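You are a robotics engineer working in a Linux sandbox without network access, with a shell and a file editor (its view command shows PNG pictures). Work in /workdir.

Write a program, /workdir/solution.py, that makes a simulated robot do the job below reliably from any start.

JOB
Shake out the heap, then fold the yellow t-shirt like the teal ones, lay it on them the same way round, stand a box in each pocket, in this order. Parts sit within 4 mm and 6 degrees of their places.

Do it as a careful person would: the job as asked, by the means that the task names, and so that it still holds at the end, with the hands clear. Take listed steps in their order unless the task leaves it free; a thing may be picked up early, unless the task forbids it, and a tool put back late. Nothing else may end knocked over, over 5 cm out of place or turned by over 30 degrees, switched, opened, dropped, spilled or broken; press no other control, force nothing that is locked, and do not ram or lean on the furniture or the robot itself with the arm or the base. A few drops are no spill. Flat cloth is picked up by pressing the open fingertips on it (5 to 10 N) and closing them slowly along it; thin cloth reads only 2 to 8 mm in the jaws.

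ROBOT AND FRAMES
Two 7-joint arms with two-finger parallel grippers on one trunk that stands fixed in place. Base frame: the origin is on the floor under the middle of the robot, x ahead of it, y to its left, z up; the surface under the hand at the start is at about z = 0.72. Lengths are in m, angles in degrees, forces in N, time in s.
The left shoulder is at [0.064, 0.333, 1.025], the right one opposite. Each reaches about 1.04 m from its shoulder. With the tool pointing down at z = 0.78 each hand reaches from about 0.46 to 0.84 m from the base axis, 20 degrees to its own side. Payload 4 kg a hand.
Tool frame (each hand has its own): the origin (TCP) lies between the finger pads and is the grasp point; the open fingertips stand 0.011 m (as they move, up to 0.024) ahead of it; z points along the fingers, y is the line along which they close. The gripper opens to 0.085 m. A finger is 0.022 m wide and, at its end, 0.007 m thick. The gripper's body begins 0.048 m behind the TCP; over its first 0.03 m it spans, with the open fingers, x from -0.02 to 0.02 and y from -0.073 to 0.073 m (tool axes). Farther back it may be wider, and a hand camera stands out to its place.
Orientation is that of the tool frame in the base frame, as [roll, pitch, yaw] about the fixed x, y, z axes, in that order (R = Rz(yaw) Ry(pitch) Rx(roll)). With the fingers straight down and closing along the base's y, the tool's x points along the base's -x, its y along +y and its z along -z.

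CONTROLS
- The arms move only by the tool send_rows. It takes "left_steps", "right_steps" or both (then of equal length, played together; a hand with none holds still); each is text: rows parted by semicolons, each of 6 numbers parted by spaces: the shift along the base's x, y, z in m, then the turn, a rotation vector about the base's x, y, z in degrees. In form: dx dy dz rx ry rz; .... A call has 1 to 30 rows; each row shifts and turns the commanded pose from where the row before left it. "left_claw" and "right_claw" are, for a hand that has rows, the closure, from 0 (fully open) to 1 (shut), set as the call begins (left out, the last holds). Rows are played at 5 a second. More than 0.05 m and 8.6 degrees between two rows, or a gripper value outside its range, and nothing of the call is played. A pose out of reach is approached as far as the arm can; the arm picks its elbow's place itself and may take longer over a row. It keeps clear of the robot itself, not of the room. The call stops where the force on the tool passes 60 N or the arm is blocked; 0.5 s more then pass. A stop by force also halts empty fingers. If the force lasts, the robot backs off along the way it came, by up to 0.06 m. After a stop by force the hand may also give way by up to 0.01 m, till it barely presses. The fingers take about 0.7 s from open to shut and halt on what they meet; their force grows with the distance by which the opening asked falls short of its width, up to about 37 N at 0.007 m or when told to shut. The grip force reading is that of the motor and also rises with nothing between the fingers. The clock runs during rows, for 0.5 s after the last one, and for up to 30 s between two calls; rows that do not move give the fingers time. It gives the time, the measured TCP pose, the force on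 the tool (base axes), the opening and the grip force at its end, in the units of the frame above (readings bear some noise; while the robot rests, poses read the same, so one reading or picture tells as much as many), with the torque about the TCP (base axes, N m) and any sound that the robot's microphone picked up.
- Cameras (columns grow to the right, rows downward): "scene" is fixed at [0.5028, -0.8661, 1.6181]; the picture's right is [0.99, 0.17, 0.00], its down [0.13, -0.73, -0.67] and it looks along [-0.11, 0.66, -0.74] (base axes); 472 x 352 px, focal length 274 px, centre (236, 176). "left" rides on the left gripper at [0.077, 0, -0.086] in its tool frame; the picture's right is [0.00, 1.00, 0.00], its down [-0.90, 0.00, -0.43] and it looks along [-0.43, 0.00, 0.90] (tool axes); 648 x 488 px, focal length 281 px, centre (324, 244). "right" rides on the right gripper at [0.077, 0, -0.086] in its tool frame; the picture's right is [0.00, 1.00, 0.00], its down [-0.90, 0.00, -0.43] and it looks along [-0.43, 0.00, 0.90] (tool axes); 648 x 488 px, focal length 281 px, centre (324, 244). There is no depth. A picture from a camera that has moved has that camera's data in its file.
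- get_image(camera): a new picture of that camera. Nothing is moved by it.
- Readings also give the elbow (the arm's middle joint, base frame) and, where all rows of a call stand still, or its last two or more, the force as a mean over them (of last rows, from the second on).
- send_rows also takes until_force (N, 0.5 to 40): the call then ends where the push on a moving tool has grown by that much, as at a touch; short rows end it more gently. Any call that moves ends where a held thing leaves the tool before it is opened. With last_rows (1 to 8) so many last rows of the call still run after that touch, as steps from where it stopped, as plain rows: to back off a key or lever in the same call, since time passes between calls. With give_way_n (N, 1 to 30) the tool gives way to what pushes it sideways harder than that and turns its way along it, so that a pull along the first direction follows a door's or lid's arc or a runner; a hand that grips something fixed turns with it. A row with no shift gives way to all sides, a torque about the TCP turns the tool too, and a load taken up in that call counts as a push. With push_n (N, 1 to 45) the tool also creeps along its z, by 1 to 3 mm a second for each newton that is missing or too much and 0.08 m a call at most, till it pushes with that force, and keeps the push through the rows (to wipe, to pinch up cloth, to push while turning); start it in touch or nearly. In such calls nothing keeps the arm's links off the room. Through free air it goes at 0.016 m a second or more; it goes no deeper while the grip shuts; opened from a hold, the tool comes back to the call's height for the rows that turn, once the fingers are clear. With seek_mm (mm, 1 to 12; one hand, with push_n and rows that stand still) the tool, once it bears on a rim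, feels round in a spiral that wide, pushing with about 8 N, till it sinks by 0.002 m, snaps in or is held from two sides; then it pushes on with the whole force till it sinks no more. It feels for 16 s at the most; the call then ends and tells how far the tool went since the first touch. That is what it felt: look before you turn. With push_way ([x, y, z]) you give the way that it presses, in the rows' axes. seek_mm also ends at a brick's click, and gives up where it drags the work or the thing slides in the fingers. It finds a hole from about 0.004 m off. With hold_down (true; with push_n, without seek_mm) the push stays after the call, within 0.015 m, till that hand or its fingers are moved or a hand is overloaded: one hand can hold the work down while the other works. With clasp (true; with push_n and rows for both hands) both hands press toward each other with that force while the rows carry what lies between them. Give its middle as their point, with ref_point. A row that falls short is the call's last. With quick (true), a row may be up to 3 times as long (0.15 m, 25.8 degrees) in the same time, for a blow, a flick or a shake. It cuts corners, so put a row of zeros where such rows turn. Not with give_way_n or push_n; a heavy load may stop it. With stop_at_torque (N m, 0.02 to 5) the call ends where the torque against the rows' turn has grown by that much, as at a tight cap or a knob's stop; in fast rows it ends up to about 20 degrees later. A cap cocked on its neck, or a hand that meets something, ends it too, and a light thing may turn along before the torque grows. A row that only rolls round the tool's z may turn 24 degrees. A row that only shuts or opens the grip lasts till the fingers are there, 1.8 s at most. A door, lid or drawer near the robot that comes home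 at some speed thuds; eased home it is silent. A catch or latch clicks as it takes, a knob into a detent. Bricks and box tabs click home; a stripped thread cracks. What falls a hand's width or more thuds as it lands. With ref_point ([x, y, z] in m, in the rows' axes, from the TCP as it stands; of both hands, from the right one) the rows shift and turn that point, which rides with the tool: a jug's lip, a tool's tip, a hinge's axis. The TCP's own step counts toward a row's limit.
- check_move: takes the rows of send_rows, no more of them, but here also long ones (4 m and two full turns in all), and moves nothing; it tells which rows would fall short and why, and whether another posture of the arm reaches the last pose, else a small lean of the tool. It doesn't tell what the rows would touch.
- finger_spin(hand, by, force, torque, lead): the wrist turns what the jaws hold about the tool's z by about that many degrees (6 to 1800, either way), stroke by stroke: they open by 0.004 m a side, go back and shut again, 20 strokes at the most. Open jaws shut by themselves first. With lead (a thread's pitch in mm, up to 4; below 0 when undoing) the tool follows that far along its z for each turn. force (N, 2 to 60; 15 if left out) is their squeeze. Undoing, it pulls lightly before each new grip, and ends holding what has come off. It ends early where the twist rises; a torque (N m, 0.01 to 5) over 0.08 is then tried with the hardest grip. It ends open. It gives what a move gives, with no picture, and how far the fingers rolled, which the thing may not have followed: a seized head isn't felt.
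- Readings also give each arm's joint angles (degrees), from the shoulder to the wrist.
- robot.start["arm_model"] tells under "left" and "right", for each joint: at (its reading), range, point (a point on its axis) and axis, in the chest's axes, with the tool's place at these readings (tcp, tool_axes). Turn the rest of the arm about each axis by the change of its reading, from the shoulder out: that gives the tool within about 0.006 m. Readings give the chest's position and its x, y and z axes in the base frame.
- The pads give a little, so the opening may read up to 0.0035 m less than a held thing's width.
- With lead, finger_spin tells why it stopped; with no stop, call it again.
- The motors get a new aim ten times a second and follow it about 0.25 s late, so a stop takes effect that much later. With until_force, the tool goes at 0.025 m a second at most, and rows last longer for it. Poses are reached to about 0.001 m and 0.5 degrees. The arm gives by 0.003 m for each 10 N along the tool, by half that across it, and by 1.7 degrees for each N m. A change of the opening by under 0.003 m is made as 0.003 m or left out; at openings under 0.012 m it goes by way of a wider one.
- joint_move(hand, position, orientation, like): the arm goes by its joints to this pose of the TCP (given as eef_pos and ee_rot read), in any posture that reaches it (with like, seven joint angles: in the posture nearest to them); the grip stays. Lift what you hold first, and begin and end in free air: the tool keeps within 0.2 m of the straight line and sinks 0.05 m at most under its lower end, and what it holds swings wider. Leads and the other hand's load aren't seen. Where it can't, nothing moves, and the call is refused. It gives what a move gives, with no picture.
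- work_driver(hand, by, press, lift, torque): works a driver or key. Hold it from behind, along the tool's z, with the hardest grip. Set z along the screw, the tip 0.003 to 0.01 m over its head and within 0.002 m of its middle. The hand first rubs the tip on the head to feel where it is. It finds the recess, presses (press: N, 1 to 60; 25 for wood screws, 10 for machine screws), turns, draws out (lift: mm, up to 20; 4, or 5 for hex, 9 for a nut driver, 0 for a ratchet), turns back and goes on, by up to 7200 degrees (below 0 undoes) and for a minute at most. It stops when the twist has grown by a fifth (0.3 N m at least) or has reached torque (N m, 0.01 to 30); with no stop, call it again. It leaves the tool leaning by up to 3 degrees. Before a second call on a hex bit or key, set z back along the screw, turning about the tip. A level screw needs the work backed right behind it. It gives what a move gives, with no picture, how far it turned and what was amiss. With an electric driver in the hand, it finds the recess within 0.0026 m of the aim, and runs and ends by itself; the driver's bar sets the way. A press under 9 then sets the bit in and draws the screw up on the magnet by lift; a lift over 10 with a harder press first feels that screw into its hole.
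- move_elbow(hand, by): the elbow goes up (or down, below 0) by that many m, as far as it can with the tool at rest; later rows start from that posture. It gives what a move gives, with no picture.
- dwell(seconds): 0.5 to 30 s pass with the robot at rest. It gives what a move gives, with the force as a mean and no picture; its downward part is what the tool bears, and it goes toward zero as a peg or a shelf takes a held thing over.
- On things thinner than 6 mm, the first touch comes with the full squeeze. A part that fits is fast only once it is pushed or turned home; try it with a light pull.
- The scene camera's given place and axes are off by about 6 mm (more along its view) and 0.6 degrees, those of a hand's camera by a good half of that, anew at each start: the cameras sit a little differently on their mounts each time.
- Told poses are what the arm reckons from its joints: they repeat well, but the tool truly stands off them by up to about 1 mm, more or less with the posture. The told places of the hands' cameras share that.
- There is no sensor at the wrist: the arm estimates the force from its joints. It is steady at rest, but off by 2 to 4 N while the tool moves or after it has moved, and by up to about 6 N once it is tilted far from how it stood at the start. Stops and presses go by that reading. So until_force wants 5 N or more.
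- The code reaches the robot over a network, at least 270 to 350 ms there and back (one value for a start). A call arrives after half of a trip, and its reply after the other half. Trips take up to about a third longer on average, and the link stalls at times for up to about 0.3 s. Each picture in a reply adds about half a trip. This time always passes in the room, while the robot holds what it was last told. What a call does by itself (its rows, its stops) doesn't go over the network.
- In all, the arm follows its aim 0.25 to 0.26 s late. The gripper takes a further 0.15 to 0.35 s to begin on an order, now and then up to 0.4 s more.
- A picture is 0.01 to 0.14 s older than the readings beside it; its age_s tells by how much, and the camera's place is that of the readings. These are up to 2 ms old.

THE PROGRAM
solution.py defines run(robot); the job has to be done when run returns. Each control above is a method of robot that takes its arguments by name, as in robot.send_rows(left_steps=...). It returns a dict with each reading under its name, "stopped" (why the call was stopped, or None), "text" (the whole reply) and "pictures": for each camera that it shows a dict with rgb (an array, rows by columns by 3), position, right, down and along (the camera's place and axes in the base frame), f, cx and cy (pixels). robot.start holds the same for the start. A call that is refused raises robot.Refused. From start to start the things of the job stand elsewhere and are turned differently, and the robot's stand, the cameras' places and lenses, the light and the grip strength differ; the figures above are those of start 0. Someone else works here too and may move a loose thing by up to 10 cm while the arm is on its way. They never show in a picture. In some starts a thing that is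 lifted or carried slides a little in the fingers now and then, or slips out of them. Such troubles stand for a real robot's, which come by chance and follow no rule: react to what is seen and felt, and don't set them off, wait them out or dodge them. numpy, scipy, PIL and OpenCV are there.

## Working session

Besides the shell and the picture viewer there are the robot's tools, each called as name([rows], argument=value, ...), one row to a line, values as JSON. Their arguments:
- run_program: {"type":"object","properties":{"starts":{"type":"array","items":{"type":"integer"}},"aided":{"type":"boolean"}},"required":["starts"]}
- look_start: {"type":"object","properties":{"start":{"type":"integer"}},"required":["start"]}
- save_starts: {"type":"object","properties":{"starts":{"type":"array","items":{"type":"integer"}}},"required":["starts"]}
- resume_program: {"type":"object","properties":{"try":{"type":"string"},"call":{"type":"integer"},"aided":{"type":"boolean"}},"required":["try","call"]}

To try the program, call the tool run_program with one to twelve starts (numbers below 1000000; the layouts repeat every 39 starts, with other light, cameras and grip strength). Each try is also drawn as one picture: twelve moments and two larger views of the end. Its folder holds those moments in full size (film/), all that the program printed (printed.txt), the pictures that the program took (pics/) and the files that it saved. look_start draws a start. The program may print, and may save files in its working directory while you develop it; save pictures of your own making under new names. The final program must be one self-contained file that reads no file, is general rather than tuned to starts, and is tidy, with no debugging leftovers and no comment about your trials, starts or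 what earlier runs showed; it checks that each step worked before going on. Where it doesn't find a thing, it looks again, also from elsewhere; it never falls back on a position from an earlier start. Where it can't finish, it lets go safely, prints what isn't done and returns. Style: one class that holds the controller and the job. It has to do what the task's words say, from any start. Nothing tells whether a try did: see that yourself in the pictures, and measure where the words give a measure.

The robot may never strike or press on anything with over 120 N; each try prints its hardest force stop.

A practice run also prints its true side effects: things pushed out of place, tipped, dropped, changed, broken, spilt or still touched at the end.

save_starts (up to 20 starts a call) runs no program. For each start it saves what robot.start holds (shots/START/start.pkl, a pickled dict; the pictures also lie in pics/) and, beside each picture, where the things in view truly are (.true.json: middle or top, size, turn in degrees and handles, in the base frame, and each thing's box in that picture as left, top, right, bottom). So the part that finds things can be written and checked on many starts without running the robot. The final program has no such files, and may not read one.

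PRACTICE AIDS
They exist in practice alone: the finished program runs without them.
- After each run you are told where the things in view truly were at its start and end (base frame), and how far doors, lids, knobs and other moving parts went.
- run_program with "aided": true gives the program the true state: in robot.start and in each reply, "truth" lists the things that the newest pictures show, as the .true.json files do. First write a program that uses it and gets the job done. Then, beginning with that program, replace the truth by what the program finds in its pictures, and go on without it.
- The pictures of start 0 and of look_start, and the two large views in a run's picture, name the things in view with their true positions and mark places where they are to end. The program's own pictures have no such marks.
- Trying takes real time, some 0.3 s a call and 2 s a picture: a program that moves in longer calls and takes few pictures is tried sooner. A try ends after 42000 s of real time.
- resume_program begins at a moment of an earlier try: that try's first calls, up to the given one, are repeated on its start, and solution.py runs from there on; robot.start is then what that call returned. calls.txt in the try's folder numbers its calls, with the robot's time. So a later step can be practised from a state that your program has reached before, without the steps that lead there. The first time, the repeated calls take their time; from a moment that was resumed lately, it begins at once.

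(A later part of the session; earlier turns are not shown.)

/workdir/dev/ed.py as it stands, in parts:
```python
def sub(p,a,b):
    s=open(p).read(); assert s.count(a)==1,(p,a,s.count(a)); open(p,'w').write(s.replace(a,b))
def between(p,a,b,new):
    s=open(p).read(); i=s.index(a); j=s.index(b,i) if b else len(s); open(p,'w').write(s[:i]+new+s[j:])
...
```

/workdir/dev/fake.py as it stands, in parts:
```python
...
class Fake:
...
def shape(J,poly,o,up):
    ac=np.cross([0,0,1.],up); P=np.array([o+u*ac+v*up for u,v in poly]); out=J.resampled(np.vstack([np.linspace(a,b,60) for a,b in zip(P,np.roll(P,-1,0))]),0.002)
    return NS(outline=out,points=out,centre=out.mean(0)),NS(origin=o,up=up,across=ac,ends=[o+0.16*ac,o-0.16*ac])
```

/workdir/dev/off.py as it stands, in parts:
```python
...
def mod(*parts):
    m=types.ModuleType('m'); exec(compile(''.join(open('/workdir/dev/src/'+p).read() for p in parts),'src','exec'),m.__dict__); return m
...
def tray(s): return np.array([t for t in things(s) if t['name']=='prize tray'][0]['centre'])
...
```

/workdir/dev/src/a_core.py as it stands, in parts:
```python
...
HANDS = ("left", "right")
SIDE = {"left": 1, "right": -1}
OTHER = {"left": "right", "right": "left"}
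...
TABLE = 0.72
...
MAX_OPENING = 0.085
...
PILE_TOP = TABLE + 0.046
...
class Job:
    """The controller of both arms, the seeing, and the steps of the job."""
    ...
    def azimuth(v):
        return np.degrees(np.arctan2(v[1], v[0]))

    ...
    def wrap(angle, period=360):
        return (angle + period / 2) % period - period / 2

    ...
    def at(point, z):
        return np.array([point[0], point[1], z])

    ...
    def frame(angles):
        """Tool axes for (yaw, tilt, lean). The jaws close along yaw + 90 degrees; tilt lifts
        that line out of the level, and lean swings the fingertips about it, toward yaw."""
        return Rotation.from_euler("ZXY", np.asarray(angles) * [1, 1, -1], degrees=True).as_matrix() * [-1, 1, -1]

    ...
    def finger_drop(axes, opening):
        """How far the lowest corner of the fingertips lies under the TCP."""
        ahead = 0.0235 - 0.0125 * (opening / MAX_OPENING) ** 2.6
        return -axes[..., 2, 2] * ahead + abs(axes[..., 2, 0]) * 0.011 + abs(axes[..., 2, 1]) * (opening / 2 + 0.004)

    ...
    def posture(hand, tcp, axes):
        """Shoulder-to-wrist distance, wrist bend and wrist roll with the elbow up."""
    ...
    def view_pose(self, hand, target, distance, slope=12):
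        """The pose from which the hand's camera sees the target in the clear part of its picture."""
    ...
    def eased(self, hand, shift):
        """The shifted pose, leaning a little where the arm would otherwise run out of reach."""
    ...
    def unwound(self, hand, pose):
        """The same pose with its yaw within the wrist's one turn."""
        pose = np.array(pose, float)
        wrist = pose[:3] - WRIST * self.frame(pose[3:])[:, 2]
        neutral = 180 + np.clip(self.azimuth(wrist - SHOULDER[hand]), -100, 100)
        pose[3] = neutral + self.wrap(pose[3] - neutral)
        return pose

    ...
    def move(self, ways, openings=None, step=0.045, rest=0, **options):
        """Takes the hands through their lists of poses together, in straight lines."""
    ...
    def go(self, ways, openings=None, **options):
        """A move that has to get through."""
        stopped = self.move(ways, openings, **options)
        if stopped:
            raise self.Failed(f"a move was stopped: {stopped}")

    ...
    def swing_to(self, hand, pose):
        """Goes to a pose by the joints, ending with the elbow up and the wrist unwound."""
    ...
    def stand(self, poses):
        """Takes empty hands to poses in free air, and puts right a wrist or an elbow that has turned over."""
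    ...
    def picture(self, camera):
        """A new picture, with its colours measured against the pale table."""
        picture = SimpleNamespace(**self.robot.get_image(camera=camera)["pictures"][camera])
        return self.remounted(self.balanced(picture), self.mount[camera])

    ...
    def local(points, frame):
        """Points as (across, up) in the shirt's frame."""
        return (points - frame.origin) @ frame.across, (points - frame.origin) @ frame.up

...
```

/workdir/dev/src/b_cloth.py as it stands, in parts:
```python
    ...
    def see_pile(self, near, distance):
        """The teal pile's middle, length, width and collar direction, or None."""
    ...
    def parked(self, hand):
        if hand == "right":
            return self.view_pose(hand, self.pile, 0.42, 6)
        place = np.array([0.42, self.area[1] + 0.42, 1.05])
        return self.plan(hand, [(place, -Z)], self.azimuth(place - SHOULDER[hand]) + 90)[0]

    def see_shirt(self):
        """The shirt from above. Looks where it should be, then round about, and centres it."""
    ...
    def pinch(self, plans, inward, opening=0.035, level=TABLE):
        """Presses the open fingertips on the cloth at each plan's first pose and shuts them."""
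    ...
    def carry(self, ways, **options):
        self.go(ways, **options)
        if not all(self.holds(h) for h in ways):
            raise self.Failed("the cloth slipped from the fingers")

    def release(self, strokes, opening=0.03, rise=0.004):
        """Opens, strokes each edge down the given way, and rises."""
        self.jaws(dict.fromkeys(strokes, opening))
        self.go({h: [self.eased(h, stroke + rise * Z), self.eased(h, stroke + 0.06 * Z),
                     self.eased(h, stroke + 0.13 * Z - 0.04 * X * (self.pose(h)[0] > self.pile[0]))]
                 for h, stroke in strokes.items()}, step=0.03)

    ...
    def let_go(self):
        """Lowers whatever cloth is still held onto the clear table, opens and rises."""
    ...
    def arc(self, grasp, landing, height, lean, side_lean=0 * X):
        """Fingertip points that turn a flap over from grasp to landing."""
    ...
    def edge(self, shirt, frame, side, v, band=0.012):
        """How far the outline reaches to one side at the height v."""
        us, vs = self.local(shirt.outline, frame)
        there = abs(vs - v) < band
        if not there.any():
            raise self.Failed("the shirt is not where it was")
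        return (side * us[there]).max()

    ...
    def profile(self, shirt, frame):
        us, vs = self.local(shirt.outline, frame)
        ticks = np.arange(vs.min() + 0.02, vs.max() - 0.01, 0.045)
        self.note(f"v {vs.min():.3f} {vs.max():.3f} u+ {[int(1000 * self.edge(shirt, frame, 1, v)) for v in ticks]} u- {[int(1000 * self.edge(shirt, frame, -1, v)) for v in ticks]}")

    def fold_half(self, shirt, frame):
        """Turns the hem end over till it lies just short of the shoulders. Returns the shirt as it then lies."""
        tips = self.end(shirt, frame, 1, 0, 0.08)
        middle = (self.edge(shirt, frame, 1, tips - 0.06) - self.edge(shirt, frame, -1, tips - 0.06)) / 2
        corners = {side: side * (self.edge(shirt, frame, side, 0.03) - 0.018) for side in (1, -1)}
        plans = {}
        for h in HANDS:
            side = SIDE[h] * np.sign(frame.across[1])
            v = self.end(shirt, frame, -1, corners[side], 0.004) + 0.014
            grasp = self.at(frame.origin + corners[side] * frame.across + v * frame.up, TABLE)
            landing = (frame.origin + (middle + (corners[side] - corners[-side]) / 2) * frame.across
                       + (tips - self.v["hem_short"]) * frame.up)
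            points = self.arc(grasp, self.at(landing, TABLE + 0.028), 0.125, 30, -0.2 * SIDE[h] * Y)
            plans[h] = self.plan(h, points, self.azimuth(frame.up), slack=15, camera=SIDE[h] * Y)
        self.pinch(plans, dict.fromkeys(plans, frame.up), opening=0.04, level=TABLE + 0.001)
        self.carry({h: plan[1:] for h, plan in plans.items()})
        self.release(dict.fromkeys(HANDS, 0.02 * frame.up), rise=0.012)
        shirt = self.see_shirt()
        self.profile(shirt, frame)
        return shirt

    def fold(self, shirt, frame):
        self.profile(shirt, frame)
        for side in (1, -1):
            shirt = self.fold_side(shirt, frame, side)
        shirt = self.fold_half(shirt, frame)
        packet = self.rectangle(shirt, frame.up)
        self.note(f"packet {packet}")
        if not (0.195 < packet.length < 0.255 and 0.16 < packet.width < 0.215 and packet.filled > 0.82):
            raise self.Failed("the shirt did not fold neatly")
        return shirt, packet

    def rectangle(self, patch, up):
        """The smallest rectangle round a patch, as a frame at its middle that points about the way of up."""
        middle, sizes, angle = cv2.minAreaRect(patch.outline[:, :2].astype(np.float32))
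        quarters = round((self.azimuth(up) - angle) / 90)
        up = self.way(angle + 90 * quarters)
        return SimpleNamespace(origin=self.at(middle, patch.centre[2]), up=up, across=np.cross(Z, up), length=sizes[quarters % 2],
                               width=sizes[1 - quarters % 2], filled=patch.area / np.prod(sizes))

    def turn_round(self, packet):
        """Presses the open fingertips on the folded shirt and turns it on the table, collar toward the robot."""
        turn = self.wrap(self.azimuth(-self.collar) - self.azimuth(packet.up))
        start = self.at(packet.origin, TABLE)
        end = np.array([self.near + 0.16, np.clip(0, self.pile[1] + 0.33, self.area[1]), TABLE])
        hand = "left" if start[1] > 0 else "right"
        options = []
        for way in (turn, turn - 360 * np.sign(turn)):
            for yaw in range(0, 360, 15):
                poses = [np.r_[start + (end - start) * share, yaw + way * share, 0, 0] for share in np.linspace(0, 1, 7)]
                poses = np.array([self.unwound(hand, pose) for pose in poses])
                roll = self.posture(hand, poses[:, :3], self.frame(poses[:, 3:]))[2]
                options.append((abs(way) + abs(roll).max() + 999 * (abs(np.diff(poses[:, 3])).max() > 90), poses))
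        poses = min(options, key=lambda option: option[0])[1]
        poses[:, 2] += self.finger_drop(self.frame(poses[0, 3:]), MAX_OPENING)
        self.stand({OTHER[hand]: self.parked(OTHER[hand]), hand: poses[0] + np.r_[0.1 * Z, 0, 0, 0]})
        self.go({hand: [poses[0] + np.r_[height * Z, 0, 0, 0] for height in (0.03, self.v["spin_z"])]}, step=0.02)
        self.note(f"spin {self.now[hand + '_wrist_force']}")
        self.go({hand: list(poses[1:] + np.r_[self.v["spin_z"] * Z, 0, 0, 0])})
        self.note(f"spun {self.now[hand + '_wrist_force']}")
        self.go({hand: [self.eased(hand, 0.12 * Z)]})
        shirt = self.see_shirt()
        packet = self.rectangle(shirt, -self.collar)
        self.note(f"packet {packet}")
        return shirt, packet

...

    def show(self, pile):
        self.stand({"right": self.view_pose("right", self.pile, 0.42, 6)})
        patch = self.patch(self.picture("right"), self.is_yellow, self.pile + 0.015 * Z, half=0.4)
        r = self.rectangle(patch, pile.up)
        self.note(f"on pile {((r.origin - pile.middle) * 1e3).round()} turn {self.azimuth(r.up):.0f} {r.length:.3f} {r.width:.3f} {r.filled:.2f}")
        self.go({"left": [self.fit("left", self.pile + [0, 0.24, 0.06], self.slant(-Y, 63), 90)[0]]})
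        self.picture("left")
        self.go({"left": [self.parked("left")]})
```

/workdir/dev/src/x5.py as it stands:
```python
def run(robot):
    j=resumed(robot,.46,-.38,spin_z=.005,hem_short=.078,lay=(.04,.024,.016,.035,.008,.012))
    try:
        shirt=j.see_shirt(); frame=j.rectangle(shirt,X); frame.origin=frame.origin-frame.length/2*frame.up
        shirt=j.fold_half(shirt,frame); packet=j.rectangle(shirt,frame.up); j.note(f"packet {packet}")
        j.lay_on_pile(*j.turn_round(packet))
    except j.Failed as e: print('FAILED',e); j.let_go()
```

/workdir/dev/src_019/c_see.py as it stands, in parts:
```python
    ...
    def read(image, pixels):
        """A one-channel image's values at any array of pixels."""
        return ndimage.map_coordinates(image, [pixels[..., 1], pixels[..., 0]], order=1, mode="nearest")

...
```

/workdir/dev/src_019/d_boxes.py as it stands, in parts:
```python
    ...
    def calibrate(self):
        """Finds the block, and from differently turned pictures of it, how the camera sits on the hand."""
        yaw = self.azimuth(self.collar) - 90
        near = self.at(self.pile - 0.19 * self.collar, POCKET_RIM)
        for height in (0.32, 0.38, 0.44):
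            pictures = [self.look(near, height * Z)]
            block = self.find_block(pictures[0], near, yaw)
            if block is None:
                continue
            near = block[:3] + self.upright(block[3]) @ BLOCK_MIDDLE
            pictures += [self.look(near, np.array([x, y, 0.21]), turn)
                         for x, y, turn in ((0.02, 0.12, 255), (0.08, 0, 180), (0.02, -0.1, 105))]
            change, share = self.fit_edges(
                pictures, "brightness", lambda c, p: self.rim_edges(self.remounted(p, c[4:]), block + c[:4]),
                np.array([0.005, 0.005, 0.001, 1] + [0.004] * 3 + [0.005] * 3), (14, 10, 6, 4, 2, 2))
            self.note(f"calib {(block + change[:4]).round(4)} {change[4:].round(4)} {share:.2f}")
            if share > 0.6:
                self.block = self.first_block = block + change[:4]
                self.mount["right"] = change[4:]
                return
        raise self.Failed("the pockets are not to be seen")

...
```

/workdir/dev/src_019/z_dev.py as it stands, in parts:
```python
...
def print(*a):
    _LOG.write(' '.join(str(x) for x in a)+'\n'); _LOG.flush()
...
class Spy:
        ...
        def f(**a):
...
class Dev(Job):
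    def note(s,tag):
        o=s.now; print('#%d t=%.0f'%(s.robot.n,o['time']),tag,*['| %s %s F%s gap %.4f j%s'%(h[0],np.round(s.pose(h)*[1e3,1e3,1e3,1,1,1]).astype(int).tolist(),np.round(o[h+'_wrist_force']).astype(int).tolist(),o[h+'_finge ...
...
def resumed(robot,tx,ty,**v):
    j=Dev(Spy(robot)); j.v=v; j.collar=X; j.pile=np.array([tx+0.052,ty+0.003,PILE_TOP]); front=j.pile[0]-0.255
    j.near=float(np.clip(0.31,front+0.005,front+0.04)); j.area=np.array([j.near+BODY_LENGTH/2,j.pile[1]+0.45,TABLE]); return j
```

```bash
cd /workdir/dev; cat off.py v.py seq.py fv.py t5.py; cat fake.py | head -60
```

```text
import sys,types,json,glob,cv2,numpy as np
from types import SimpleNamespace as NS
def mod(*parts):
    m=types.ModuleType('m'); exec(compile(''.join(open('/workdir/dev/src/'+p).read() for p in parts),'src','exec'),m.__dict__); return m
def pic(J,f):
    p=NS(**json.load(open(f[:-4]+'.json'))); p.rgb=cv2.imread(f)[:,:,::-1].copy(); return J.balanced(p)
def things(s): return json.load(open(f'/workdir/shots/{s%39}/pics/000_scene.true.json'))['things']
def tray(s): return np.array([t for t in things(s) if t['name']=='prize tray'][0]['centre'])
def canvas(J,p,c,half=0.3,res=0.002):
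    pts,col=J.top_view(p,np.array(c,float),half,res); im=np.clip(col*200,0,255).astype('u1')[::-1,::-1,::-1].copy(); n=im.shape[0]
    return im,lambda q:(int(round(n-1-(q[1]-c[1]+half)/res)),int(round(n-1-(q[0]-c[0]+half)/res)))
def grid(ims,k):
    z=ims[0]*0; ims=ims+[z]*(-len(ims)%k); cv2.imwrite('/workdir/dev/a.png',np.vstack([np.hstack(ims[i:i+k]) for i in range(0,len(ims),k)]))
def shots(run):
    """call number -> picture file"""
    d=f'/workdir/runs/{run}'; fs=[f for f in sorted(glob.glob(d+'/pics/*.png'),key=lambda f:int(f.split('/')[-1].split('_')[0])) if not f.split('/')[-1].startswith('000')]
    ns=[int(l.split()[0]) for l in open(d+'/calls.txt') if 'get_image' in l]
    return dict(zip(ns[-len(fs):],fs))
from off import *
# v.py run : all pictures of a (resumed) run; hand pictures as top views, scene pictures cropped
d=glob.glob(f'../runs/{sys.argv[1]}_start*')[0]; s=int(d.split('start')[1]); t=tray(s); J=mod('a_core.py').Job(NS(start={})); ims=[]
res=float(sys.argv[2]) if len(sys.argv)>2 else 0.0016
for f in sorted(glob.glob(d+'/pics/*.png'))[int(sys.argv[3]) if len(sys.argv)>3 else 0:]:
    if f.split('/')[-1].startswith('000'): continue
    p=pic(J,f); n=int(round(0.6/res))
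    if 'scene' in f or p.position[2]<1.0:
        c=J.project(p,np.array([t[0]+0.05,t[1]+0.3,0.8])) if 'scene' in f else np.array([324,244]); r=90 if 'scene' in f else 240
        im=cv2.resize(cv2.getRectSubPix(p.rgb[:,:,::-1].copy(),(2*r,2*r),(float(c[0]),float(c[1]))),(n,n),interpolation=cv2.INTER_CUBIC)
    elif 'right' in f: im=cv2.resize(canvas(J,p,[t[0]+0.057,t[1],0.775],0.17,res/2)[0],(n,n))
    else: im=cv2.resize(canvas(J,p,[t[0]+0.03,t[1]+0.45,0.722],0.3,res)[0],(n,n))
    cv2.putText(im,f.split('/')[-1][:-4],(2,12),0,0.45,(0,0,200),1); ims.append(im)
grid(ims,min(len(ims),5))
from off import *
# seq.py run starts [first] [count] [res] [cam]
n=sys.argv[1]; S=sys.argv[2].split(','); k0=int(sys.argv[3]) if len(sys.argv)>3 else 1; k=int(sys.argv[4]) if len(sys.argv)>4 else 9
res=float(sys.argv[5]) if len(sys.argv)>5 else 0.003; cam=sys.argv[6] if len(sys.argv)>6 else 'left'
J=mod('a_core.py').Job(NS(start={})); ims=[]
for s in S:
    t=tray(int(s)); r=[]
    fs=sorted(glob.glob(f'../runs/{n}_start{s}/pics/*{cam}.png'))
    for f in (fs[k0:k0+k] if k0>=0 else fs[k0:][:k]):
        p=pic(J,f); sh=J.patch(p,J.is_yellow,np.array([t[0]+0.05,t[1]+0.5,0.722]),0.7)
        c=sh.centre if sh and (sh.area<0.055) else [t[0]+0.05,t[1]+0.44,0.722]
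        im,px=canvas(J,p,c,0.31,res); cv2.putText(im,s+' #'+f.split('/')[-1][:3],(2,12),0,0.45,(0,0,200),1); r.append(im)
    ims+=r+[r[0]*0]*(k-len(r))
grid(ims,k)
from off import *
import re
# fv.py run starts : flat, side1, side2, packet, on pile (top), side view
J=mod('a_core.py').Job(NS(start={})); ims=[]; n=190
for s in sys.argv[2].split(','):
    run=f'{sys.argv[1]}_start{s}'; S=shots(run); t=tray(int(s)); L=open(f'../runs/{run}/log.txt').read().split('\n'); r=[]
    ks=[int(l.split()[0][1:]) for l in L if ' u+ ' in l][-4:]
    for k in ks:
        p=pic(J,S[k]); sh=J.patch(p,J.is_yellow,np.array([t[0]+0.05,t[1]+0.45,0.722]),0.7); h=.25 if sh.area>.055 else .16
        r.append(cv2.resize(canvas(J,p,sh.centre,h,h/n)[0],(n,n),interpolation=cv2.INTER_AREA))
    r+=[r[0]*0]*(4-len(r))
    for k in [int(l.split()[0][1:]) for l in L if 'on pile' in l][:2]:
        r.append(cv2.resize(canvas(J,pic(J,S[k]),[t[0]+.057,t[1],.78],.16,.001)[0],(n,n),interpolation=cv2.INTER_AREA))
        p=pic(J,S[min(q for q in S if q>k)]); c=J.project(p,np.array([t[0]+.057,t[1],.78])); r.append(cv2.resize(cv2.getRectSubPix(p.rgb[:,:,::-1].copy(),(250,250),(float(c[0]),float(c[1]))),(n,n),interpolation=cv2.INTER_AREA))
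    cv2.putText(r[0],s,(2,12),0,.45,(0,0,200),1); ims+=r+[r[0]*0]*(8-len(r))
grid(ims,8)
from fake import *
m=mod('a_core.py','b_cloth.py')
for s in (2,4,7,14,11,24,21,6):
    r=Fake(s); J=m.Job(r); r.J=J; t=tray(s); J.note=lambda *a:0; J.picture=lambda c:0; J.show=lambda p:0
    J.collar=m.X; J.pile=np.array([t[0]+.057,t[1],m.PILE_TOP]); front=J.pile[0]-0.255
    J.near=float(np.clip(0.31,front+0.005,front+0.04)); J.area=np.array([J.near+.22,J.pile[1]+0.45,.72])
    J.v=dict(spin_to=0,spin_z=.005,lay=(.04,.016,.014,.03,.008,.012))
    J.swing_to('left',J.view_pose('left',J.area,.58)); J.swing_to('right',J.parked('right'))
    J.stand=lambda ps:J.move({h:[p] for h,p in ps.items()})
    sh,_=shape(J,[(-.095,-.11),(.095,-.11),(.095,.11),(-.095,.11)],J.area,m.X); sh.area=.04
    J.see_shirt=lambda:(J.stand({'left':J.view_pose('left',J.area,.58)}),sh)[1]
    J.see_pile=lambda *a:NS(middle=J.pile,up=m.X)
    old=J.plan
    def plan(h,*a,**k):
        p=old(h,*a,**k); print(' ',h,*[np.round(q[3:]).astype(int).tolist() for q in p]); return p
    J.plan=plan
    pk=J.rectangle(sh,m.X); pk.origin=pk.origin+.1*m.X; r.tag='spin'; a=J.turn_round(pk); r.tag='lay'; print(s); J.lay_on_pile(*a); print(s,len(r.bad),r.bad[::6][:5])
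from off import *
import pickle
from scipy.spatial.transform import Rotation as Rot
class Fake:
    class Refused(Exception): pass
    def __init__(s,n): s.start={k:v for k,v in pickle.load(open(f'/workdir/shots/{n}/start.pkl','rb')).items() if k!='pictures'}; s.o=dict(s.start); s.o['stopped']=None; s.bad=[]; s.rows=0; s.tag=''
    def joint_move(s,hand,position,orientation,like):
        s.o[hand+'_eef_pos']=position; s.o[hand+'_ee_rot']=orientation; return dict(s.o)
    def get_image(s,camera): return {'pictures':{camera:None}}
    def send_rows(s,**a):
        for h in('left','right'):
            if h+'_steps' not in a: continue
            R=Rot.from_euler('xyz',s.o[h+'_ee_rot'],degrees=True); p=np.array(s.o[h+'_eef_pos']); rows=np.array([[float(v) for v in r.split()] for r in a[h+'_steps'].split(';')])
            assert len(rows)<=30
            if 'until_force' in a: rows=rows[:2]
            for r in rows:
                k=3 if a.get('quick') else 1
                assert np.linalg.norm(r[:3])<=0.05*k and np.linalg.norm(r[3:])<=8.6*k,r
                p=p+r[:3]; R=Rot.from_rotvec(r[3:],degrees=True)*R
                d,b,ro=s.J.posture(h,p,R.as_matrix())
                if d>0.728 or d<0.245 or b>118 or abs(ro)>172: s.bad.append((s.tag,h,np.round(p,2).tolist(),round(float(d),3),int(b),int(ro)))
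            s.o[h+'_eef_pos']=p; s.o[h+'_ee_rot']=R.as_euler('xyz',degrees=True)
            if h+'_claw' in a: s.o[h+'_finger_gap']=max(0.003,0.085*(1-a[h+'_claw']))
        s.rows+=len(rows); s.o['time']=s.rows*0.2
        return dict(s.o)
def shape(J,poly,o,up):
    ac=np.cross([0,0,1.],up); P=np.array([o+u*ac+v*up for u,v in poly]); out=J.resampled(np.vstack([np.linspace(a,b,60) for a,b in zip(P,np.roll(P,-1,0))]),0.002)
    return NS(outline=out,points=out,centre=out.mean(0)),NS(origin=o,up=up,across=ac,ends=[o+0.16*ac,o-0.16*ac])
```

View /workdir/runs/022_start7/pics/080_left.png

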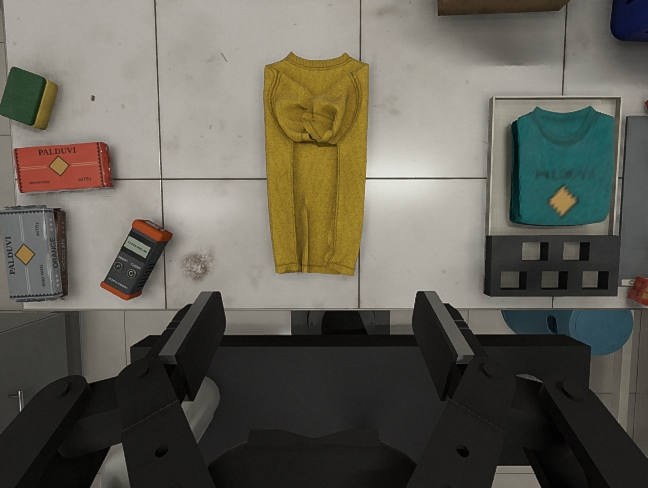

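```bash
cd /workdir/dev; cp src/b_cloth.py b_cloth_022.py; python3 - <<'E'
from ed import *
between(B,'    def fold_half(self','    def fold(self','''    def fold_half(self, shirt, strip):
        """Turns the collar end over till it lies just beyond the hem. Returns the shirt as it then lies."""
        opening, inset, beyond, low, stroke, rise, height = self.v["half"]
        hem = self.end(shirt, strip, 1, 0, 0.07)
        middles = [(self.edge(shirt, strip, 1, v) - self.edge(shirt, strip, -1, v)) / 2 for v in (-0.14, 0.17)]
        plans = {}
        for h in HANDS:
            u = 0.074 * SIDE[h]
            v = self.end(shirt, strip, -1, middles[0] + u, 0.003) + inset
            grasp = self.at(strip.origin + (middles[0] + u) * strip.across + v * strip.up, TABLE)
            landing = strip.origin + (middles[1] + u) * strip.across + (hem + beyond - inset - opening / 2) * strip.up
            points = self.arc(grasp, self.at(landing, TABLE + low), height, 30, -0.1 * SIDE[h] * Y)
            plans[h] = self.plan(h, points, self.azimuth(strip.up), slack=15, camera=SIDE[h] * Y)
        self.pinch(plans, dict.fromkeys(plans, strip.up), opening, level=TABLE + 0.001)
        self.carry({h: plan[1:] for h, plan in plans.items()})
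        self.release(dict.fromkeys(HANDS, stroke * strip.up), rise=rise)
        shirt = self.see_shirt()
        self.note(f"hem {hem:.3f}")
        self.profile(shirt, strip)
        return shirt, strip.origin + hem * strip.up

''')
between(B,'    def turn_round(self','    def show(self','''    def turn_round(self, strip):
        """Presses the open fingertips on the strip and turns it on the table, collar toward the robot."""
        turn = self.wrap(180 - self.azimuth(strip.up))
        start = self.at(strip.origin, TABLE)
        end = np.array([self.near + strip.length / 2, np.clip(0, self.pile[1] + 0.36, self.area[1]), TABLE])
        hand = "left" if start[1] > 0 else "right"
        options = []
        for way in (turn, turn - 360 * np.sign(turn)):
            for yaw in range(0, 360, 15):
                poses = [np.r_[start + (end - start) * share ** 3, yaw + way * share, 0, 0] for share in np.linspace(0, 1, 7)]
                poses = np.array([self.unwound(hand, pose) for pose in poses])
                roll = self.posture(hand, poses[:, :3], self.frame(poses[:, 3:]))[2]
                options.append((abs(way) + abs(roll).max() + 999 * (abs(np.diff(poses[:, 3])).max() > 90), poses))
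        poses = min(options, key=lambda option: option[0])[1]
        poses[:, 2] += self.finger_drop(self.frame(poses[0, 3:]), MAX_OPENING)
        self.stand({OTHER[hand]: self.parked(OTHER[hand]), hand: poses[0] + np.r_[0.1 * Z, 0, 0, 0]})
        self.go({hand: [poses[0] + np.r_[height * Z, 0, 0, 0] for height in (0.03, self.v["spin_z"])]}, step=0.02)
        self.note(f"spin {self.now[hand + '_wrist_force']} {poses[0]}")
        self.go({hand: list(poses[1:] + np.r_[self.v["spin_z"] * Z, 0, 0, 0])})
        self.note(f"spun {self.now[hand + '_wrist_force']}")
        self.go({hand: [self.eased(hand, 0.12 * Z)]})
        shirt = self.see_shirt()
        strip = self.rectangle(shirt, X)
        self.note(f"strip {strip}")
        return shirt, strip

    def lay_on_pile(self, shirt, packet, hem):
        """Lifts the folded shirt by both shoulders, all layers together, and lays it out over the pile
        from the crease."""
        pile = self.see_pile(self.pile, 0.42)
        self.note(f"pile {pile}")
        opening, inset, low, stroke, rise, short = self.v["lay"]
        turn = self.wrap(self.azimuth(pile.up) - self.azimuth(packet.up))
        crease = self.end(shirt, packet, -1, 0, 0.06)
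        level = packet.length / 2 - 0.07
        middle = (self.edge(shirt, packet, 1, level) - self.edge(shirt, packet, -1, level)) / 2
        shoulders = {side: self.end(shirt, packet, 1, middle + side * 0.074, 0.003) for side in (1, -1)}
        hem = self.local(hem, packet)[1]
        self.note(f"shoulders {shoulders} {middle:.3f} crease {crease:.3f} hem {hem:.3f}")
        plans = {}
        for h in HANDS:
            u, v = SIDE[h] * 0.07, min(shoulders[SIDE[h]], hem) - inset - opening / 2
            hang = v - opening / 2 - crease
            grasp = self.at(packet.origin + (middle + u) * packet.across + v * packet.up, TABLE)
            foot = pile.middle - pile.up * packet.length / 2 + u * np.cross(Z, pile.up)
            splay = -0.1 * SIDE[h] * Y - Z
            line = [(-short, hang + 0.06), (-short, hang + 0.012), (0.5 * hang - short, 0.66 * hang),
                    (0.85 * hang - short, 0.3 * hang), (hang, low)]
            points = [(grasp, splay), (grasp - 0.3 * hang * packet.up + 0.6 * hang * Z, splay),
                      (self.at(grasp - 0.6 * hang * packet.up, PILE_TOP + hang + 0.06), splay)]
            points += [(foot + x * pile.up + z * Z, splay, turn) for x, z in line]
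            plans[h] = self.plan(h, points, self.azimuth(packet.up), slack=30, camera=SIDE[h] * Y)
        self.pinch(plans, dict.fromkeys(HANDS, -packet.up), opening=opening, level=TABLE + 0.002)
        self.carry({h: plans[h][1:4] for h in HANDS}, step=0.035, rest=4)
        self.picture("scene")
        self.carry({h: plans[h][4:] for h in HANDS}, step=0.025)
        self.note("laid")
        self.picture("scene")
        self.release(dict.fromkeys(HANDS, stroke * pile.up), opening=opening, rise=rise)
        self.stand({"left": self.parked("left")})
        self.show(pile)

''')
open('src/x5.py','w').write('''def run(robot):
    j=resumed(robot,.46,-.38,spin_z=.002,half=(.035,.014,.008,.022,.03,.008,.125),lay=(.04,.006,.012,.02,.008,.012))
    try:
        shirt=j.see_shirt(); shirt,strip=j.turn_round(j.rectangle(shirt,X))
        shirt,hem=j.fold_half(shirt,strip); packet=j.rectangle(shirt,strip.up); j.note(f"packet {packet}")
        j.lay_on_pile(shirt,packet,hem)
    except j.Failed as e: print('FAILED',e); j.let_go()
''')
E
cat > t6.py <<'E'
from fake import *
m=mod('a_core.py','b_cloth.py')
for s in (2,4,7,14,11,24,21,6):
    r=Fake(s); J=m.Job(r); r.J=J; t=tray(s); J.note=lambda *a:0; J.picture=lambda c:0; J.show=lambda p:0; J.profile=lambda *a:0
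    J.collar=m.X; J.pile=np.array([t[0]+.057,t[1],m.PILE_TOP]); front=J.pile[0]-0.255
    J.near=float(np.clip(0.31,front+0.005,front+0.04)); J.area=np.array([J.near+.22,J.pile[1]+0.45,.72])
    J.v=dict(spin_z=.002,half=(.035,.014,.008,.022,.03,.008,.125),lay=(.04,.006,.012,.02,.008,.012))
    J.swing_to('left',J.view_pose('left',J.area,.58)); J.swing_to('right',J.parked('right'))
    J.stand=lambda ps:J.move({h:[p] for h,p in ps.items()})
    rect=lambda c,l:(lambda sh:(setattr(sh,'area',.19*2*l),sh)[1])(shape(J,[(-.095,-l),(.095,-l),(.095,l),(-.095,l)],c,m.X)[0])
    c=np.array([J.area[0],np.clip(0,J.pile[1]+.36,J.area[1]),.72]); Q=[rect(c,.215),rect(c+.11*m.X,.11)]
    J.see_shirt=lambda:(J.stand({'left':J.view_pose('left',J.area,.58)}),Q.pop(0))[1]
    J.see_pile=lambda *a:NS(middle=J.pile,up=m.X)
    old=J.plan
    def plan(h,*a,**k):
        p=old(h,*a,**k); len(p)>1 and print(' ',h,*[np.round(q[3:]).astype(int).tolist() for q in p[::2]+p[-1:]]); return p
    J.plan=plan; print(s,t)
    r.tag='spin'; sh,st=J.turn_round(J.rectangle(rect(J.area,.215),m.X)); r.tag='half'; sh,hem=J.fold_half(sh,st); r.tag='lay'; J.lay_on_pile(sh,J.rectangle(sh,m.X),hem); print(s,len(r.bad),r.bad[::6][:5])
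E
python3 t6.py; ./mk.sh a_core.py b_cloth.py c_see.py d_boxes.py z_dev.py x5.py
```

```text
2 [ 0.46  -0.08   0.733]
  left [-90, 0, 6] [-90, -9, 6] [-90, -15, 6] [-90, -18, 3] [-90, -9, 6] [-90, -9, 6]
  right [75, 0, 18] [75, 9, 3] [75, 9, 9] [75, 6, 27] [75, -3, 30] [75, -3, 30]
  left [-90, 0, 6] [-90, 0, 6] [-90, 0, 6] [-90, 0, 6] [-90, 0, 6]
  right [75, 0, 33] [75, -9, 21] [75, 0, 6] [75, 0, 6] [75, 0, 6]
2 0 []
4 [ 0.51  -0.23   0.733]
  left [-90, 0, 6] [-90, -9, 6] [-90, -15, 6] [-90, -15, 12] [-90, -6, 9] [-90, -6, 9]
  right [90, 0, 6] [90, 6, 6] [90, 15, 6] [90, 3, 15] [90, -3, 21] [90, -3, 21]
  left [-90, 0, 6] [-90, 0, 6] [-90, 0, 6] [-90, 3, 6] [-90, 3, 9]
  right [90, 0, 27] [90, -6, 6] [90, 0, 6] [90, 0, 6] [90, 0, 6]
4 0 []
7 [ 0.46  -0.38   0.733]
  left [-90, 0, 6] [-90, -9, 6] [-90, -15, 6] [-90, -12, 9] [-90, -6, 15] [-90, -6, 15]
  right [75, 0, 6] [75, 9, 3] [75, 15, 3] [75, 6, -3] [75, -6, 3] [75, -6, 3]
  left [-90, 0, 6] [-90, 0, 6] [-90, 6, 9] [-90, 6, 18] [-90, 12, 18]
  right [75, 0, 21] [75, 0, 6] [75, 0, 6] [75, 0, 6] [75, 0, 6]
7 0 []
14 [ 0.51  -0.33   0.733]
  left [-90, 0, 6] [-90, -9, 6] [-90, -15, 6] [-90, -12, 12] [-90, -3, 9] [-90, -3, 9]
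  right [90, 0, 6] [90, 6, 6] [90, 15, 6] [90, 9, 12] [90, 0, 12] [90, 0, 12]
  left [-90, 0, 6] [-90, 0, 6] [-90, 3, 9] [-90, 9, 15] [-90, 12, 18]
  right [90, 0, 9] [90, 0, 6] [90, 0, 6] [90, 0, 6] [90, 0, 6]
14 0 []
11 [ 0.61  -0.23   0.733]
  left [-90, 0, 6] [-90, -9, 6] [-90, -15, 6] [-90, 3, 12] [-90, 12, 9] [-90, 12, 9]
  right [90, 0, 6] [90, 6, 6] [90, 6, 12] [90, -12, 21] [90, -21, 24] [90, -21, 24]
  left [-60, -3, 27] [-60, 3, 6] [-60, -9, 12] [-60, 3, 18] [-60, 6, 21]
  right [60, -3, 33] [60, -12, 18] [60, 3, 6] [60, 3, 6] [60, 3, 6]
11 0 []
24 [ 0.56  -0.38   0.733]
  left [-90, 0, 6] [-90, -9, 6] [-90, -15, 6] [-90, 0, 9] [-90, 6, 15] [-90, 6, 15]
  right [90, 0, 6] [90, 6, 6] [90, 15, 6] [90, 0, 9] [90, -6, 15] [90, -6, 15]
  left [-75, 0, 18] [-75, 0, 9] [-75, 0, 21] [-75, 12, 27] [-75, 12, 33]
  right [75, 0, 18] [75, 0, 9] [75, 0, 6] [75, 0, 6] [75, 0, 6]
24 0 []
21 [ 0.46  -0.58   0.733]
  left [-90, 0, 6] [-90, -9, 6] [-90, -15, 6] [-90, -6, 15] [-90, 0, 21] [-90, 0, 21]
  right [105, 0, 6] [105, 6, 6] [105, 12, 9] [105, 15, 3] [105, 6, 0] [105, 6, 0]
  left [-90, 0, 21] [-90, 3, 6] [-90, 18, 39] [-90, 30, 45] [-90, 42, 45]
  right [75, 0, 6] [75, 0, 6] [75, 0, 6] [75, 0, 6] [75, 0, 6]
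21 0 []
6 [ 0.41  -0.38   0.733]
  left [-90, 0, 6] [-90, -9, 6] [-90, -15, 6] [-90, -21, 9] [-90, -15, 15] [-90, -15, 15]
  right [75, 0, 6] [75, 9, 3] [75, 15, 3] [75, 15, -3] [75, -6, 3] [75, -6, 3]
  left [-90, 0, 6] [-90, 0, 6] [-90, 0, 9] [-90, 6, 12] [-90, 6, 15]
  right [75, 0, 21] [75, 0, 6] [75, 0, 6] [75, 0, 6] [75, 0, 6]
6 0 []
```

resume_program(try="019_start7", call=57, aided=true)

```text
start 7: the program ran to its end; ended at 217 s after 16 calls; force stops 0; side effects: none; picture: runs/023_start7/film.png
truly, at the start (base frame, m): yellow t-shirt middle [0.708, 0.423, 0.752], its own corners (two of the hem, then the upper outer ends) [[0.705, 0.343, 0.721], [0.704, 0.416, 0.721], [0.811, 0.463, 0.721], [0.626, 0.375, 0.721]], the middle of its top edge [0.739, 0.504, 0.725], 20% lying open; wafer cube box middle [0.27, -0.57, 0.756], turned -13.0 degrees; wafer cube box middle [0.358, -0.609, 0.757], turned 75.0 degrees; wafer cube box middle [0.536, -0.608, 0.757], turned 72.0 degrees; wafer cube box middle [0.44, -0.68, 0.737], turned -170.0 degrees; wafer cube box middle [0.635, -0.583, 0.755], turned 21.0 degrees; cubes board middle [0.45, -0.575, 0.723], turned -90.0 degrees; folded teal t-shirt middle [0.517, -0.378, 0.755], turned -90.0 degrees; folded teal t-shirt middle [0.52, -0.382, 0.734], turned -90.0 degrees; prize tray middle [0.46, -0.38, 0.733], turned -90.0 degrees; strawberry wafer multipack middle [0.801, -0.606, 0.977], turned 87.0 degrees; pandan wafer multipack middle [0.801, -0.609, 0.889], turned 87.0 degrees; left full carton flap middle [0.534, -0.905, 1.122], turned to 243.0 degrees (shut 0.0, open 190.0); near empty carton flap middle [0.779, -0.285, 1.004], turned to 212.0 degrees (shut 0.0, open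 190.0); strawberry wafer multipack middle [0.867, -0.608, 0.977], turned 87.0 degrees; strawberry wafer multipack middle [0.867, -0.615, 0.889], turned 87.0 degrees
truly, at the end (base frame, m): yellow t-shirt middle [0.463, 0.004, 0.728], its own corners (two of the hem, then the upper outer ends) [[0.573, 0.181, 0.732], [0.639, 0.129, 0.733], [0.393, -0.052, 0.727], [0.393, -0.026, 0.753]], the middle of its top edge [0.349, -0.13, 0.722], 55% lying open; wafer cube box middle [0.27, -0.57, 0.756], turned -13.0 degrees; wafer cube box middle [0.358, -0.609, 0.757], turned 75.0 degrees; wafer cube box middle [0.536, -0.608, 0.757], turned 72.0 degrees; wafer cube box middle [0.44, -0.68, 0.737], turned -170.0 degrees; wafer cube box middle [0.635, -0.583, 0.755], turned 21.0 degrees; folded teal t-shirt middle [0.517, -0.378, 0.755], turned -90.0 degrees; folded teal t-shirt middle [0.52, -0.382, 0.734], turned -90.0 degrees; prize tray middle [0.46, -0.38, 0.733], turned -90.0 degrees; near empty carton flap middle [0.779, -0.285, 1.004], turned to 212.0 degrees (shut 0.0, open 190.0)
truly, parts that move: left full carton flap turns from 0 (shut) to 190 (open) degrees: 243 at the start, 243 to 243 on the way, 243 at the end; near empty carton flap turns from 0 (shut) to 190 (open) degrees: 212 at the start, 212 to 212 on the way, 212 at the end; barcode reader clear key slides from 0 (shut) to 2 (open) mm: -0 at the start, -0 to -0 on the way, -0 at the end; barcode reader power key slides from 0 (shut) to 2 (open) mm: -0 at the start, -0 to -0 on the way, -0 at the end
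```

```bash
cd /workdir/dev; cat ../runs/023_start7/log.txt; python3 v.py 023
```

```text
  #2 pic left open 0.55 top 0.759 mid [0.534, 0.087, 0.728] size [0.197 0.409] neck [0.729, 0.083, 0.722]
#4 t=177 spin [-0.4, -1.3, 3.7] [5.20340621e-01 9.01356563e-02 7.31000000e-01 2.40000000e+02
 0.00000000e+00 0.00000000e+00]
#5 t=183 spun [1.1, -0.1, 4.1]
  #8 pic left open 0.54 top 0.759 mid [0.502, 0.012, 0.728] size [0.183 0.403] neck [0.374, -0.12, 0.722]
#8 t=189 strip namespace(origin=array([0.5078634 , 0.02027537, 0.723     ]), up=array([0.7272576 , 0.68636462, 0.        ]), across=array([-0.68636462,  0.7272576 ,  0.        ]), length=0.4147246778011322, width=0.21029908955097198, filled=np.float64(0.8886420219103529))
#10 t=199 press | l [323, -50, 750, -47, -3, 18] F[0, -2, 2] gap 0.0348 j[-62, 99, 87, 49] | r [441, -152, 746, 133, -3, 3] F[-3, 0, 4] gap 0.0351 j[11, -27, -44, 25]
#12 t=203 pinched | l [324, -50, 761, -47, -3, 18] F[-1, -2, -2] gap 0.0023 j[-63, 96, 89, 48] | r [440, -152, 757, 134, -3, 3] F[-2, -1, -2] gap 0.0041 j[11, -26, -44, 28]
  #14 !! [] stopped in row 3 (right hand): the arm was blocked (hand on the other arm); the commanded  [56, 49, 3, 86, -6, 60, -71] [36, 39, 17, 108, -23, 37, -52]
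FAILED a move was stopped: stopped in row 3 (right hand): the arm was blocked (hand on the other arm); the commanded pose is now the measured one
```

View /workdir/dev/a.png

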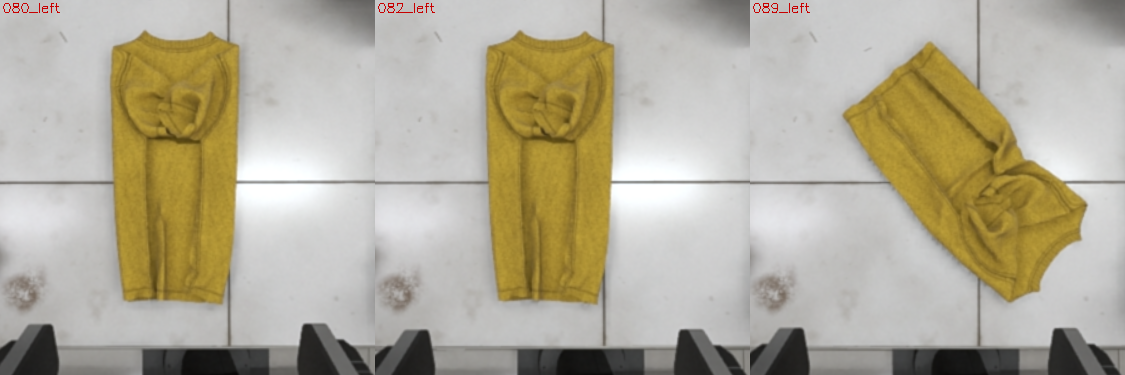

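```bash
cd /workdir/dev; python3 - <<'E'
from ed import *
between(B,'    def fold_half(self','    def fold(self','''    def fold_half(self, shirt, frame):
        """Turns the collar end over till it lies just beyond the hem. Returns the shirt as it then lies,
        and how far the hidden hem is from the crease."""
        opening, inset, beyond, low, stroke, rise, height = self.v["half"]
        hem = self.end(shirt, frame, -1, 0, 0.07)
        middles = [(self.edge(shirt, frame, 1, v) - self.edge(shirt, frame, -1, v)) / 2 for v in (0.34, 0.04)]
        plans = {}
        for h in HANDS:
            u = 0.074 * SIDE[h]
            v = self.end(shirt, frame, 1, middles[0] + u, 0.003) - inset
            grasp = self.at(frame.origin + (middles[0] + u) * frame.across + v * frame.up, TABLE)
            landing = frame.origin + (middles[1] + u) * frame.across + (hem - beyond + inset + opening / 2) * frame.up
            points = self.arc(grasp, self.at(landing, TABLE + low), height, 30, -0.1 * SIDE[h] * Y)
            plans[h] = self.plan(h, points, self.azimuth(frame.up), slack=15, camera=SIDE[h] * Y)
        self.pinch(plans, dict.fromkeys(plans, -frame.up), opening, level=TABLE + 0.001)
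        self.carry({h: plan[1:] for h, plan in plans.items()})
        self.note("half")
        self.release(dict.fromkeys(HANDS, -stroke * frame.up), rise=rise)
        shirt = self.see_shirt()
        self.note(f"hem {hem:.3f}")
        self.profile(shirt, frame)
        return shirt, self.end(shirt, frame, 1, 0, 0.06) - hem

''')
s=open('b_cloth_022.py').read(); old=s[s.index('    def turn_round(self'):s.index('    def lay_on_pile(')]
old=old.replace('self.azimuth(-self.collar)','self.azimuth(self.collar)').replace('self.rectangle(shirt, -self.collar)','self.rectangle(shirt, self.collar)').replace('collar toward the robot','collar like the pile\'s').replace('self.near + 0.16','self.near + 0.11')
between(B,'    def turn_round(self','    def lay_on_pile(',old)
sub(B,'hem = self.local(hem, packet)[1]','hem += crease')
open('src/x5.py','w').write('''def run(robot):
    j=resumed(robot,.46,-.38,spin_z=.005,half=(.035,.014,.008,.022,.03,.008,.125),lay=(.04,.006,.012,.02,.008,.012))
    try:
        shirt=j.see_shirt(); frame=j.rectangle(shirt,X); frame.origin=frame.origin-frame.length/2*frame.up
        shirt,hem=j.fold_half(shirt,frame); packet=j.rectangle(shirt,-frame.up); j.note(f"packet {packet}")
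        j.lay_on_pile(*j.turn_round(packet),hem)
    except j.Failed as e: print('FAILED',e); j.let_go()
''')
sub('t6.py',"c=np.array([J.area[0],np.clip(0,J.pile[1]+.36,J.area[1]),.72]); Q=[rect(c,.215),rect(c+.11*m.X,.11)]","c=np.array([J.near+.11,np.clip(0,J.pile[1]+.33,J.area[1]),.72]); Q=[rect(J.area-.11*m.X,.11),rect(c,.11)]")
sub('t6.py',"r.tag='spin'; sh,st=J.turn_round(J.rectangle(rect(J.area,.215),m.X)); r.tag='half'; sh,hem=J.fold_half(sh,st); r.tag='lay'; J.lay_on_pile(sh,J.rectangle(sh,m.X),hem);","sh=rect(J.area,.215); f=J.rectangle(sh,m.X); f.origin=f.origin-.215*m.X; r.tag='half'; sh,hem=J.fold_half(sh,f); r.tag='spin'; a=J.turn_round(J.rectangle(sh,-m.X)); r.tag='lay'; J.lay_on_pile(*a,hem);")
E
python3 t6.py; ./mk.sh a_core.py b_cloth.py c_see.py d_boxes.py z_dev.py x5.py
```

```text
2 [ 0.46  -0.08   0.733]
  left [-90, 0, 6] [-90, 6, 6] [-90, 15, 6] [-90, 24, 6] [-90, 15, 15] [-90, 15, 15]
  right [90, -24, 33] [90, -24, 21] [90, -15, 9] [90, -12, 6] [90, -9, 18] [90, -9, 18]
  left [-90, 0, 6] [-90, 0, 6] [-90, 0, 6] [-90, 0, 6] [-90, 0, 6]
  right [90, 0, 6] [90, 0, 6] [90, 0, 6] [90, 0, 6] [90, 0, 6]
2 0 []
4 [ 0.51  -0.23   0.733]
  left [-90, 0, 6] [-90, 6, 6] [-90, 15, 6] [-90, 18, 6] [-90, 3, 6] [-90, 3, 6]
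  right [75, 0, 33] [75, -9, 12] [75, -12, 9] [75, -24, 15] [75, -15, 12] [75, -15, 12]
  left [-90, 0, 6] [-90, 0, 6] [-90, 0, 6] [-90, 3, 6] [-90, 3, 9]
  right [90, 0, 6] [90, 0, 6] [90, 0, 6] [90, 0, 6] [90, 0, 6]
4 2 [('half', 'right', [0.43, 0.14, 0.86], 0.518, 33, 176)]
7 [ 0.46  -0.38   0.733]
  left [-90, 0, 6] [-90, 6, 6] [-90, 15, 6] [-90, 24, 6] [-90, 15, 0] [-90, 15, 0]
  right [90, -3, 6] [90, -6, 6] [90, -15, 6] [90, -24, 9] [90, -15, 6] [90, -15, 6]
  left [-90, 0, 6] [-90, 0, 6] [-90, 6, 9] [-90, 6, 18] [-90, 12, 18]
  right [90, 0, 6] [90, 0, 6] [90, 0, 6] [90, 0, 6] [90, 0, 6]
7 0 []
14 [ 0.51  -0.33   0.733]
  left [-90, 0, 6] [-90, 6, 6] [-90, 15, 6] [-90, 24, 3] [-90, 18, -9] [-90, 18, -9]
  right [75, 0, 18] [75, -6, 6] [75, -12, 9] [75, -24, 12] [75, -15, 12] [75, -15, 12]
  left [-90, 0, 6] [-90, 0, 6] [-90, 3, 9] [-90, 9, 15] [-90, 12, 18]
  right [90, 0, 6] [90, 0, 6] [90, 0, 6] [90, 0, 6] [90, 0, 6]
14 3 [('half', 'right', [0.43, 0.04, 0.86], 0.451, 28, 178)]
11 [ 0.61  -0.23   0.733]
  left [-75, 9, 15] [-75, 6, 6] [-75, 12, 9] [-75, 21, 12] [-75, 18, 12] [-75, 18, 12]
  right [75, -24, 33] [75, -21, 21] [75, -12, 9] [75, -12, 12] [75, -27, 12] [75, -27, 12]
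  left [-90, 0, 6] [-90, 0, 6] [-90, 3, 6] [-90, 12, 15] [-90, 18, 12]
  right [90, 0, 6] [90, 0, 6] [90, 0, 6] [90, 0, 6] [90, 0, 6]
11 2 [('half', 'right', [0.47, 0.14, 0.83], 0.539, 33, 178)]
24 [ 0.56  -0.38   0.733]
  left [-90, 6, 9] [-90, 6, 6] [-90, 15, 6] [-90, 21, 6] [-90, 27, 0] [-90, 27, 0]
  right [75, 0, 30] [75, -6, 6] [75, -12, 9] [75, -24, 12] [75, -24, 12] [75, -24, 12]
  left [-90, 0, 6] [-90, 0, 6] [-90, 9, 18] [-90, 18, 24] [-90, 21, 27]
  right [90, 0, 6] [90, 0, 6] [90, 0, 6] [90, 0, 6] [90, 0, 6]
24 3 [('half', 'right', [0.48, -0.01, 0.86], 0.438, 24, 176)]
21 [ 0.46  -0.58   0.733]
  left [-90, 0, 24] [-90, 6, 6] [-90, 15, 6] [-90, 27, 12] [-90, 15, 12] [-90, 15, 12]
  right [75, 0, 6] [75, -6, 6] [75, -12, 9] [75, -21, 6] [75, -12, -3] [75, -12, -3]
  left [-90, 0, 6] [-90, 0, 6] [-90, 18, 39] [-90, 30, 45] [-90, 42, 45]
  right [90, 0, 6] [90, 0, 6] [90, 0, 6] [90, 0, 6] [90, 0, 6]
21 3 [('half', 'left', [0.41, -0.05, 0.86], 0.426, 22, -174)]
6 [ 0.41  -0.38   0.733]
  left [-90, 0, 6] [-90, 6, 6] [-90, 15, 6] [-90, 15, 6] [-90, 3, 3] [-90, 3, 3]
  right [90, 0, 6] [90, -6, 6] [90, -15, 6] [90, -12, 6] [90, -6, 6] [90, -6, 6]
  left [-90, 0, 6] [-90, 0, 6] [-90, 0, 9] [-90, 6, 12] [-90, 6, 15]
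  right [90, 0, 6] [90, 0, 6] [90, 0, 6] [90, 0, 6] [90, 0, 6]
6 0 []
```

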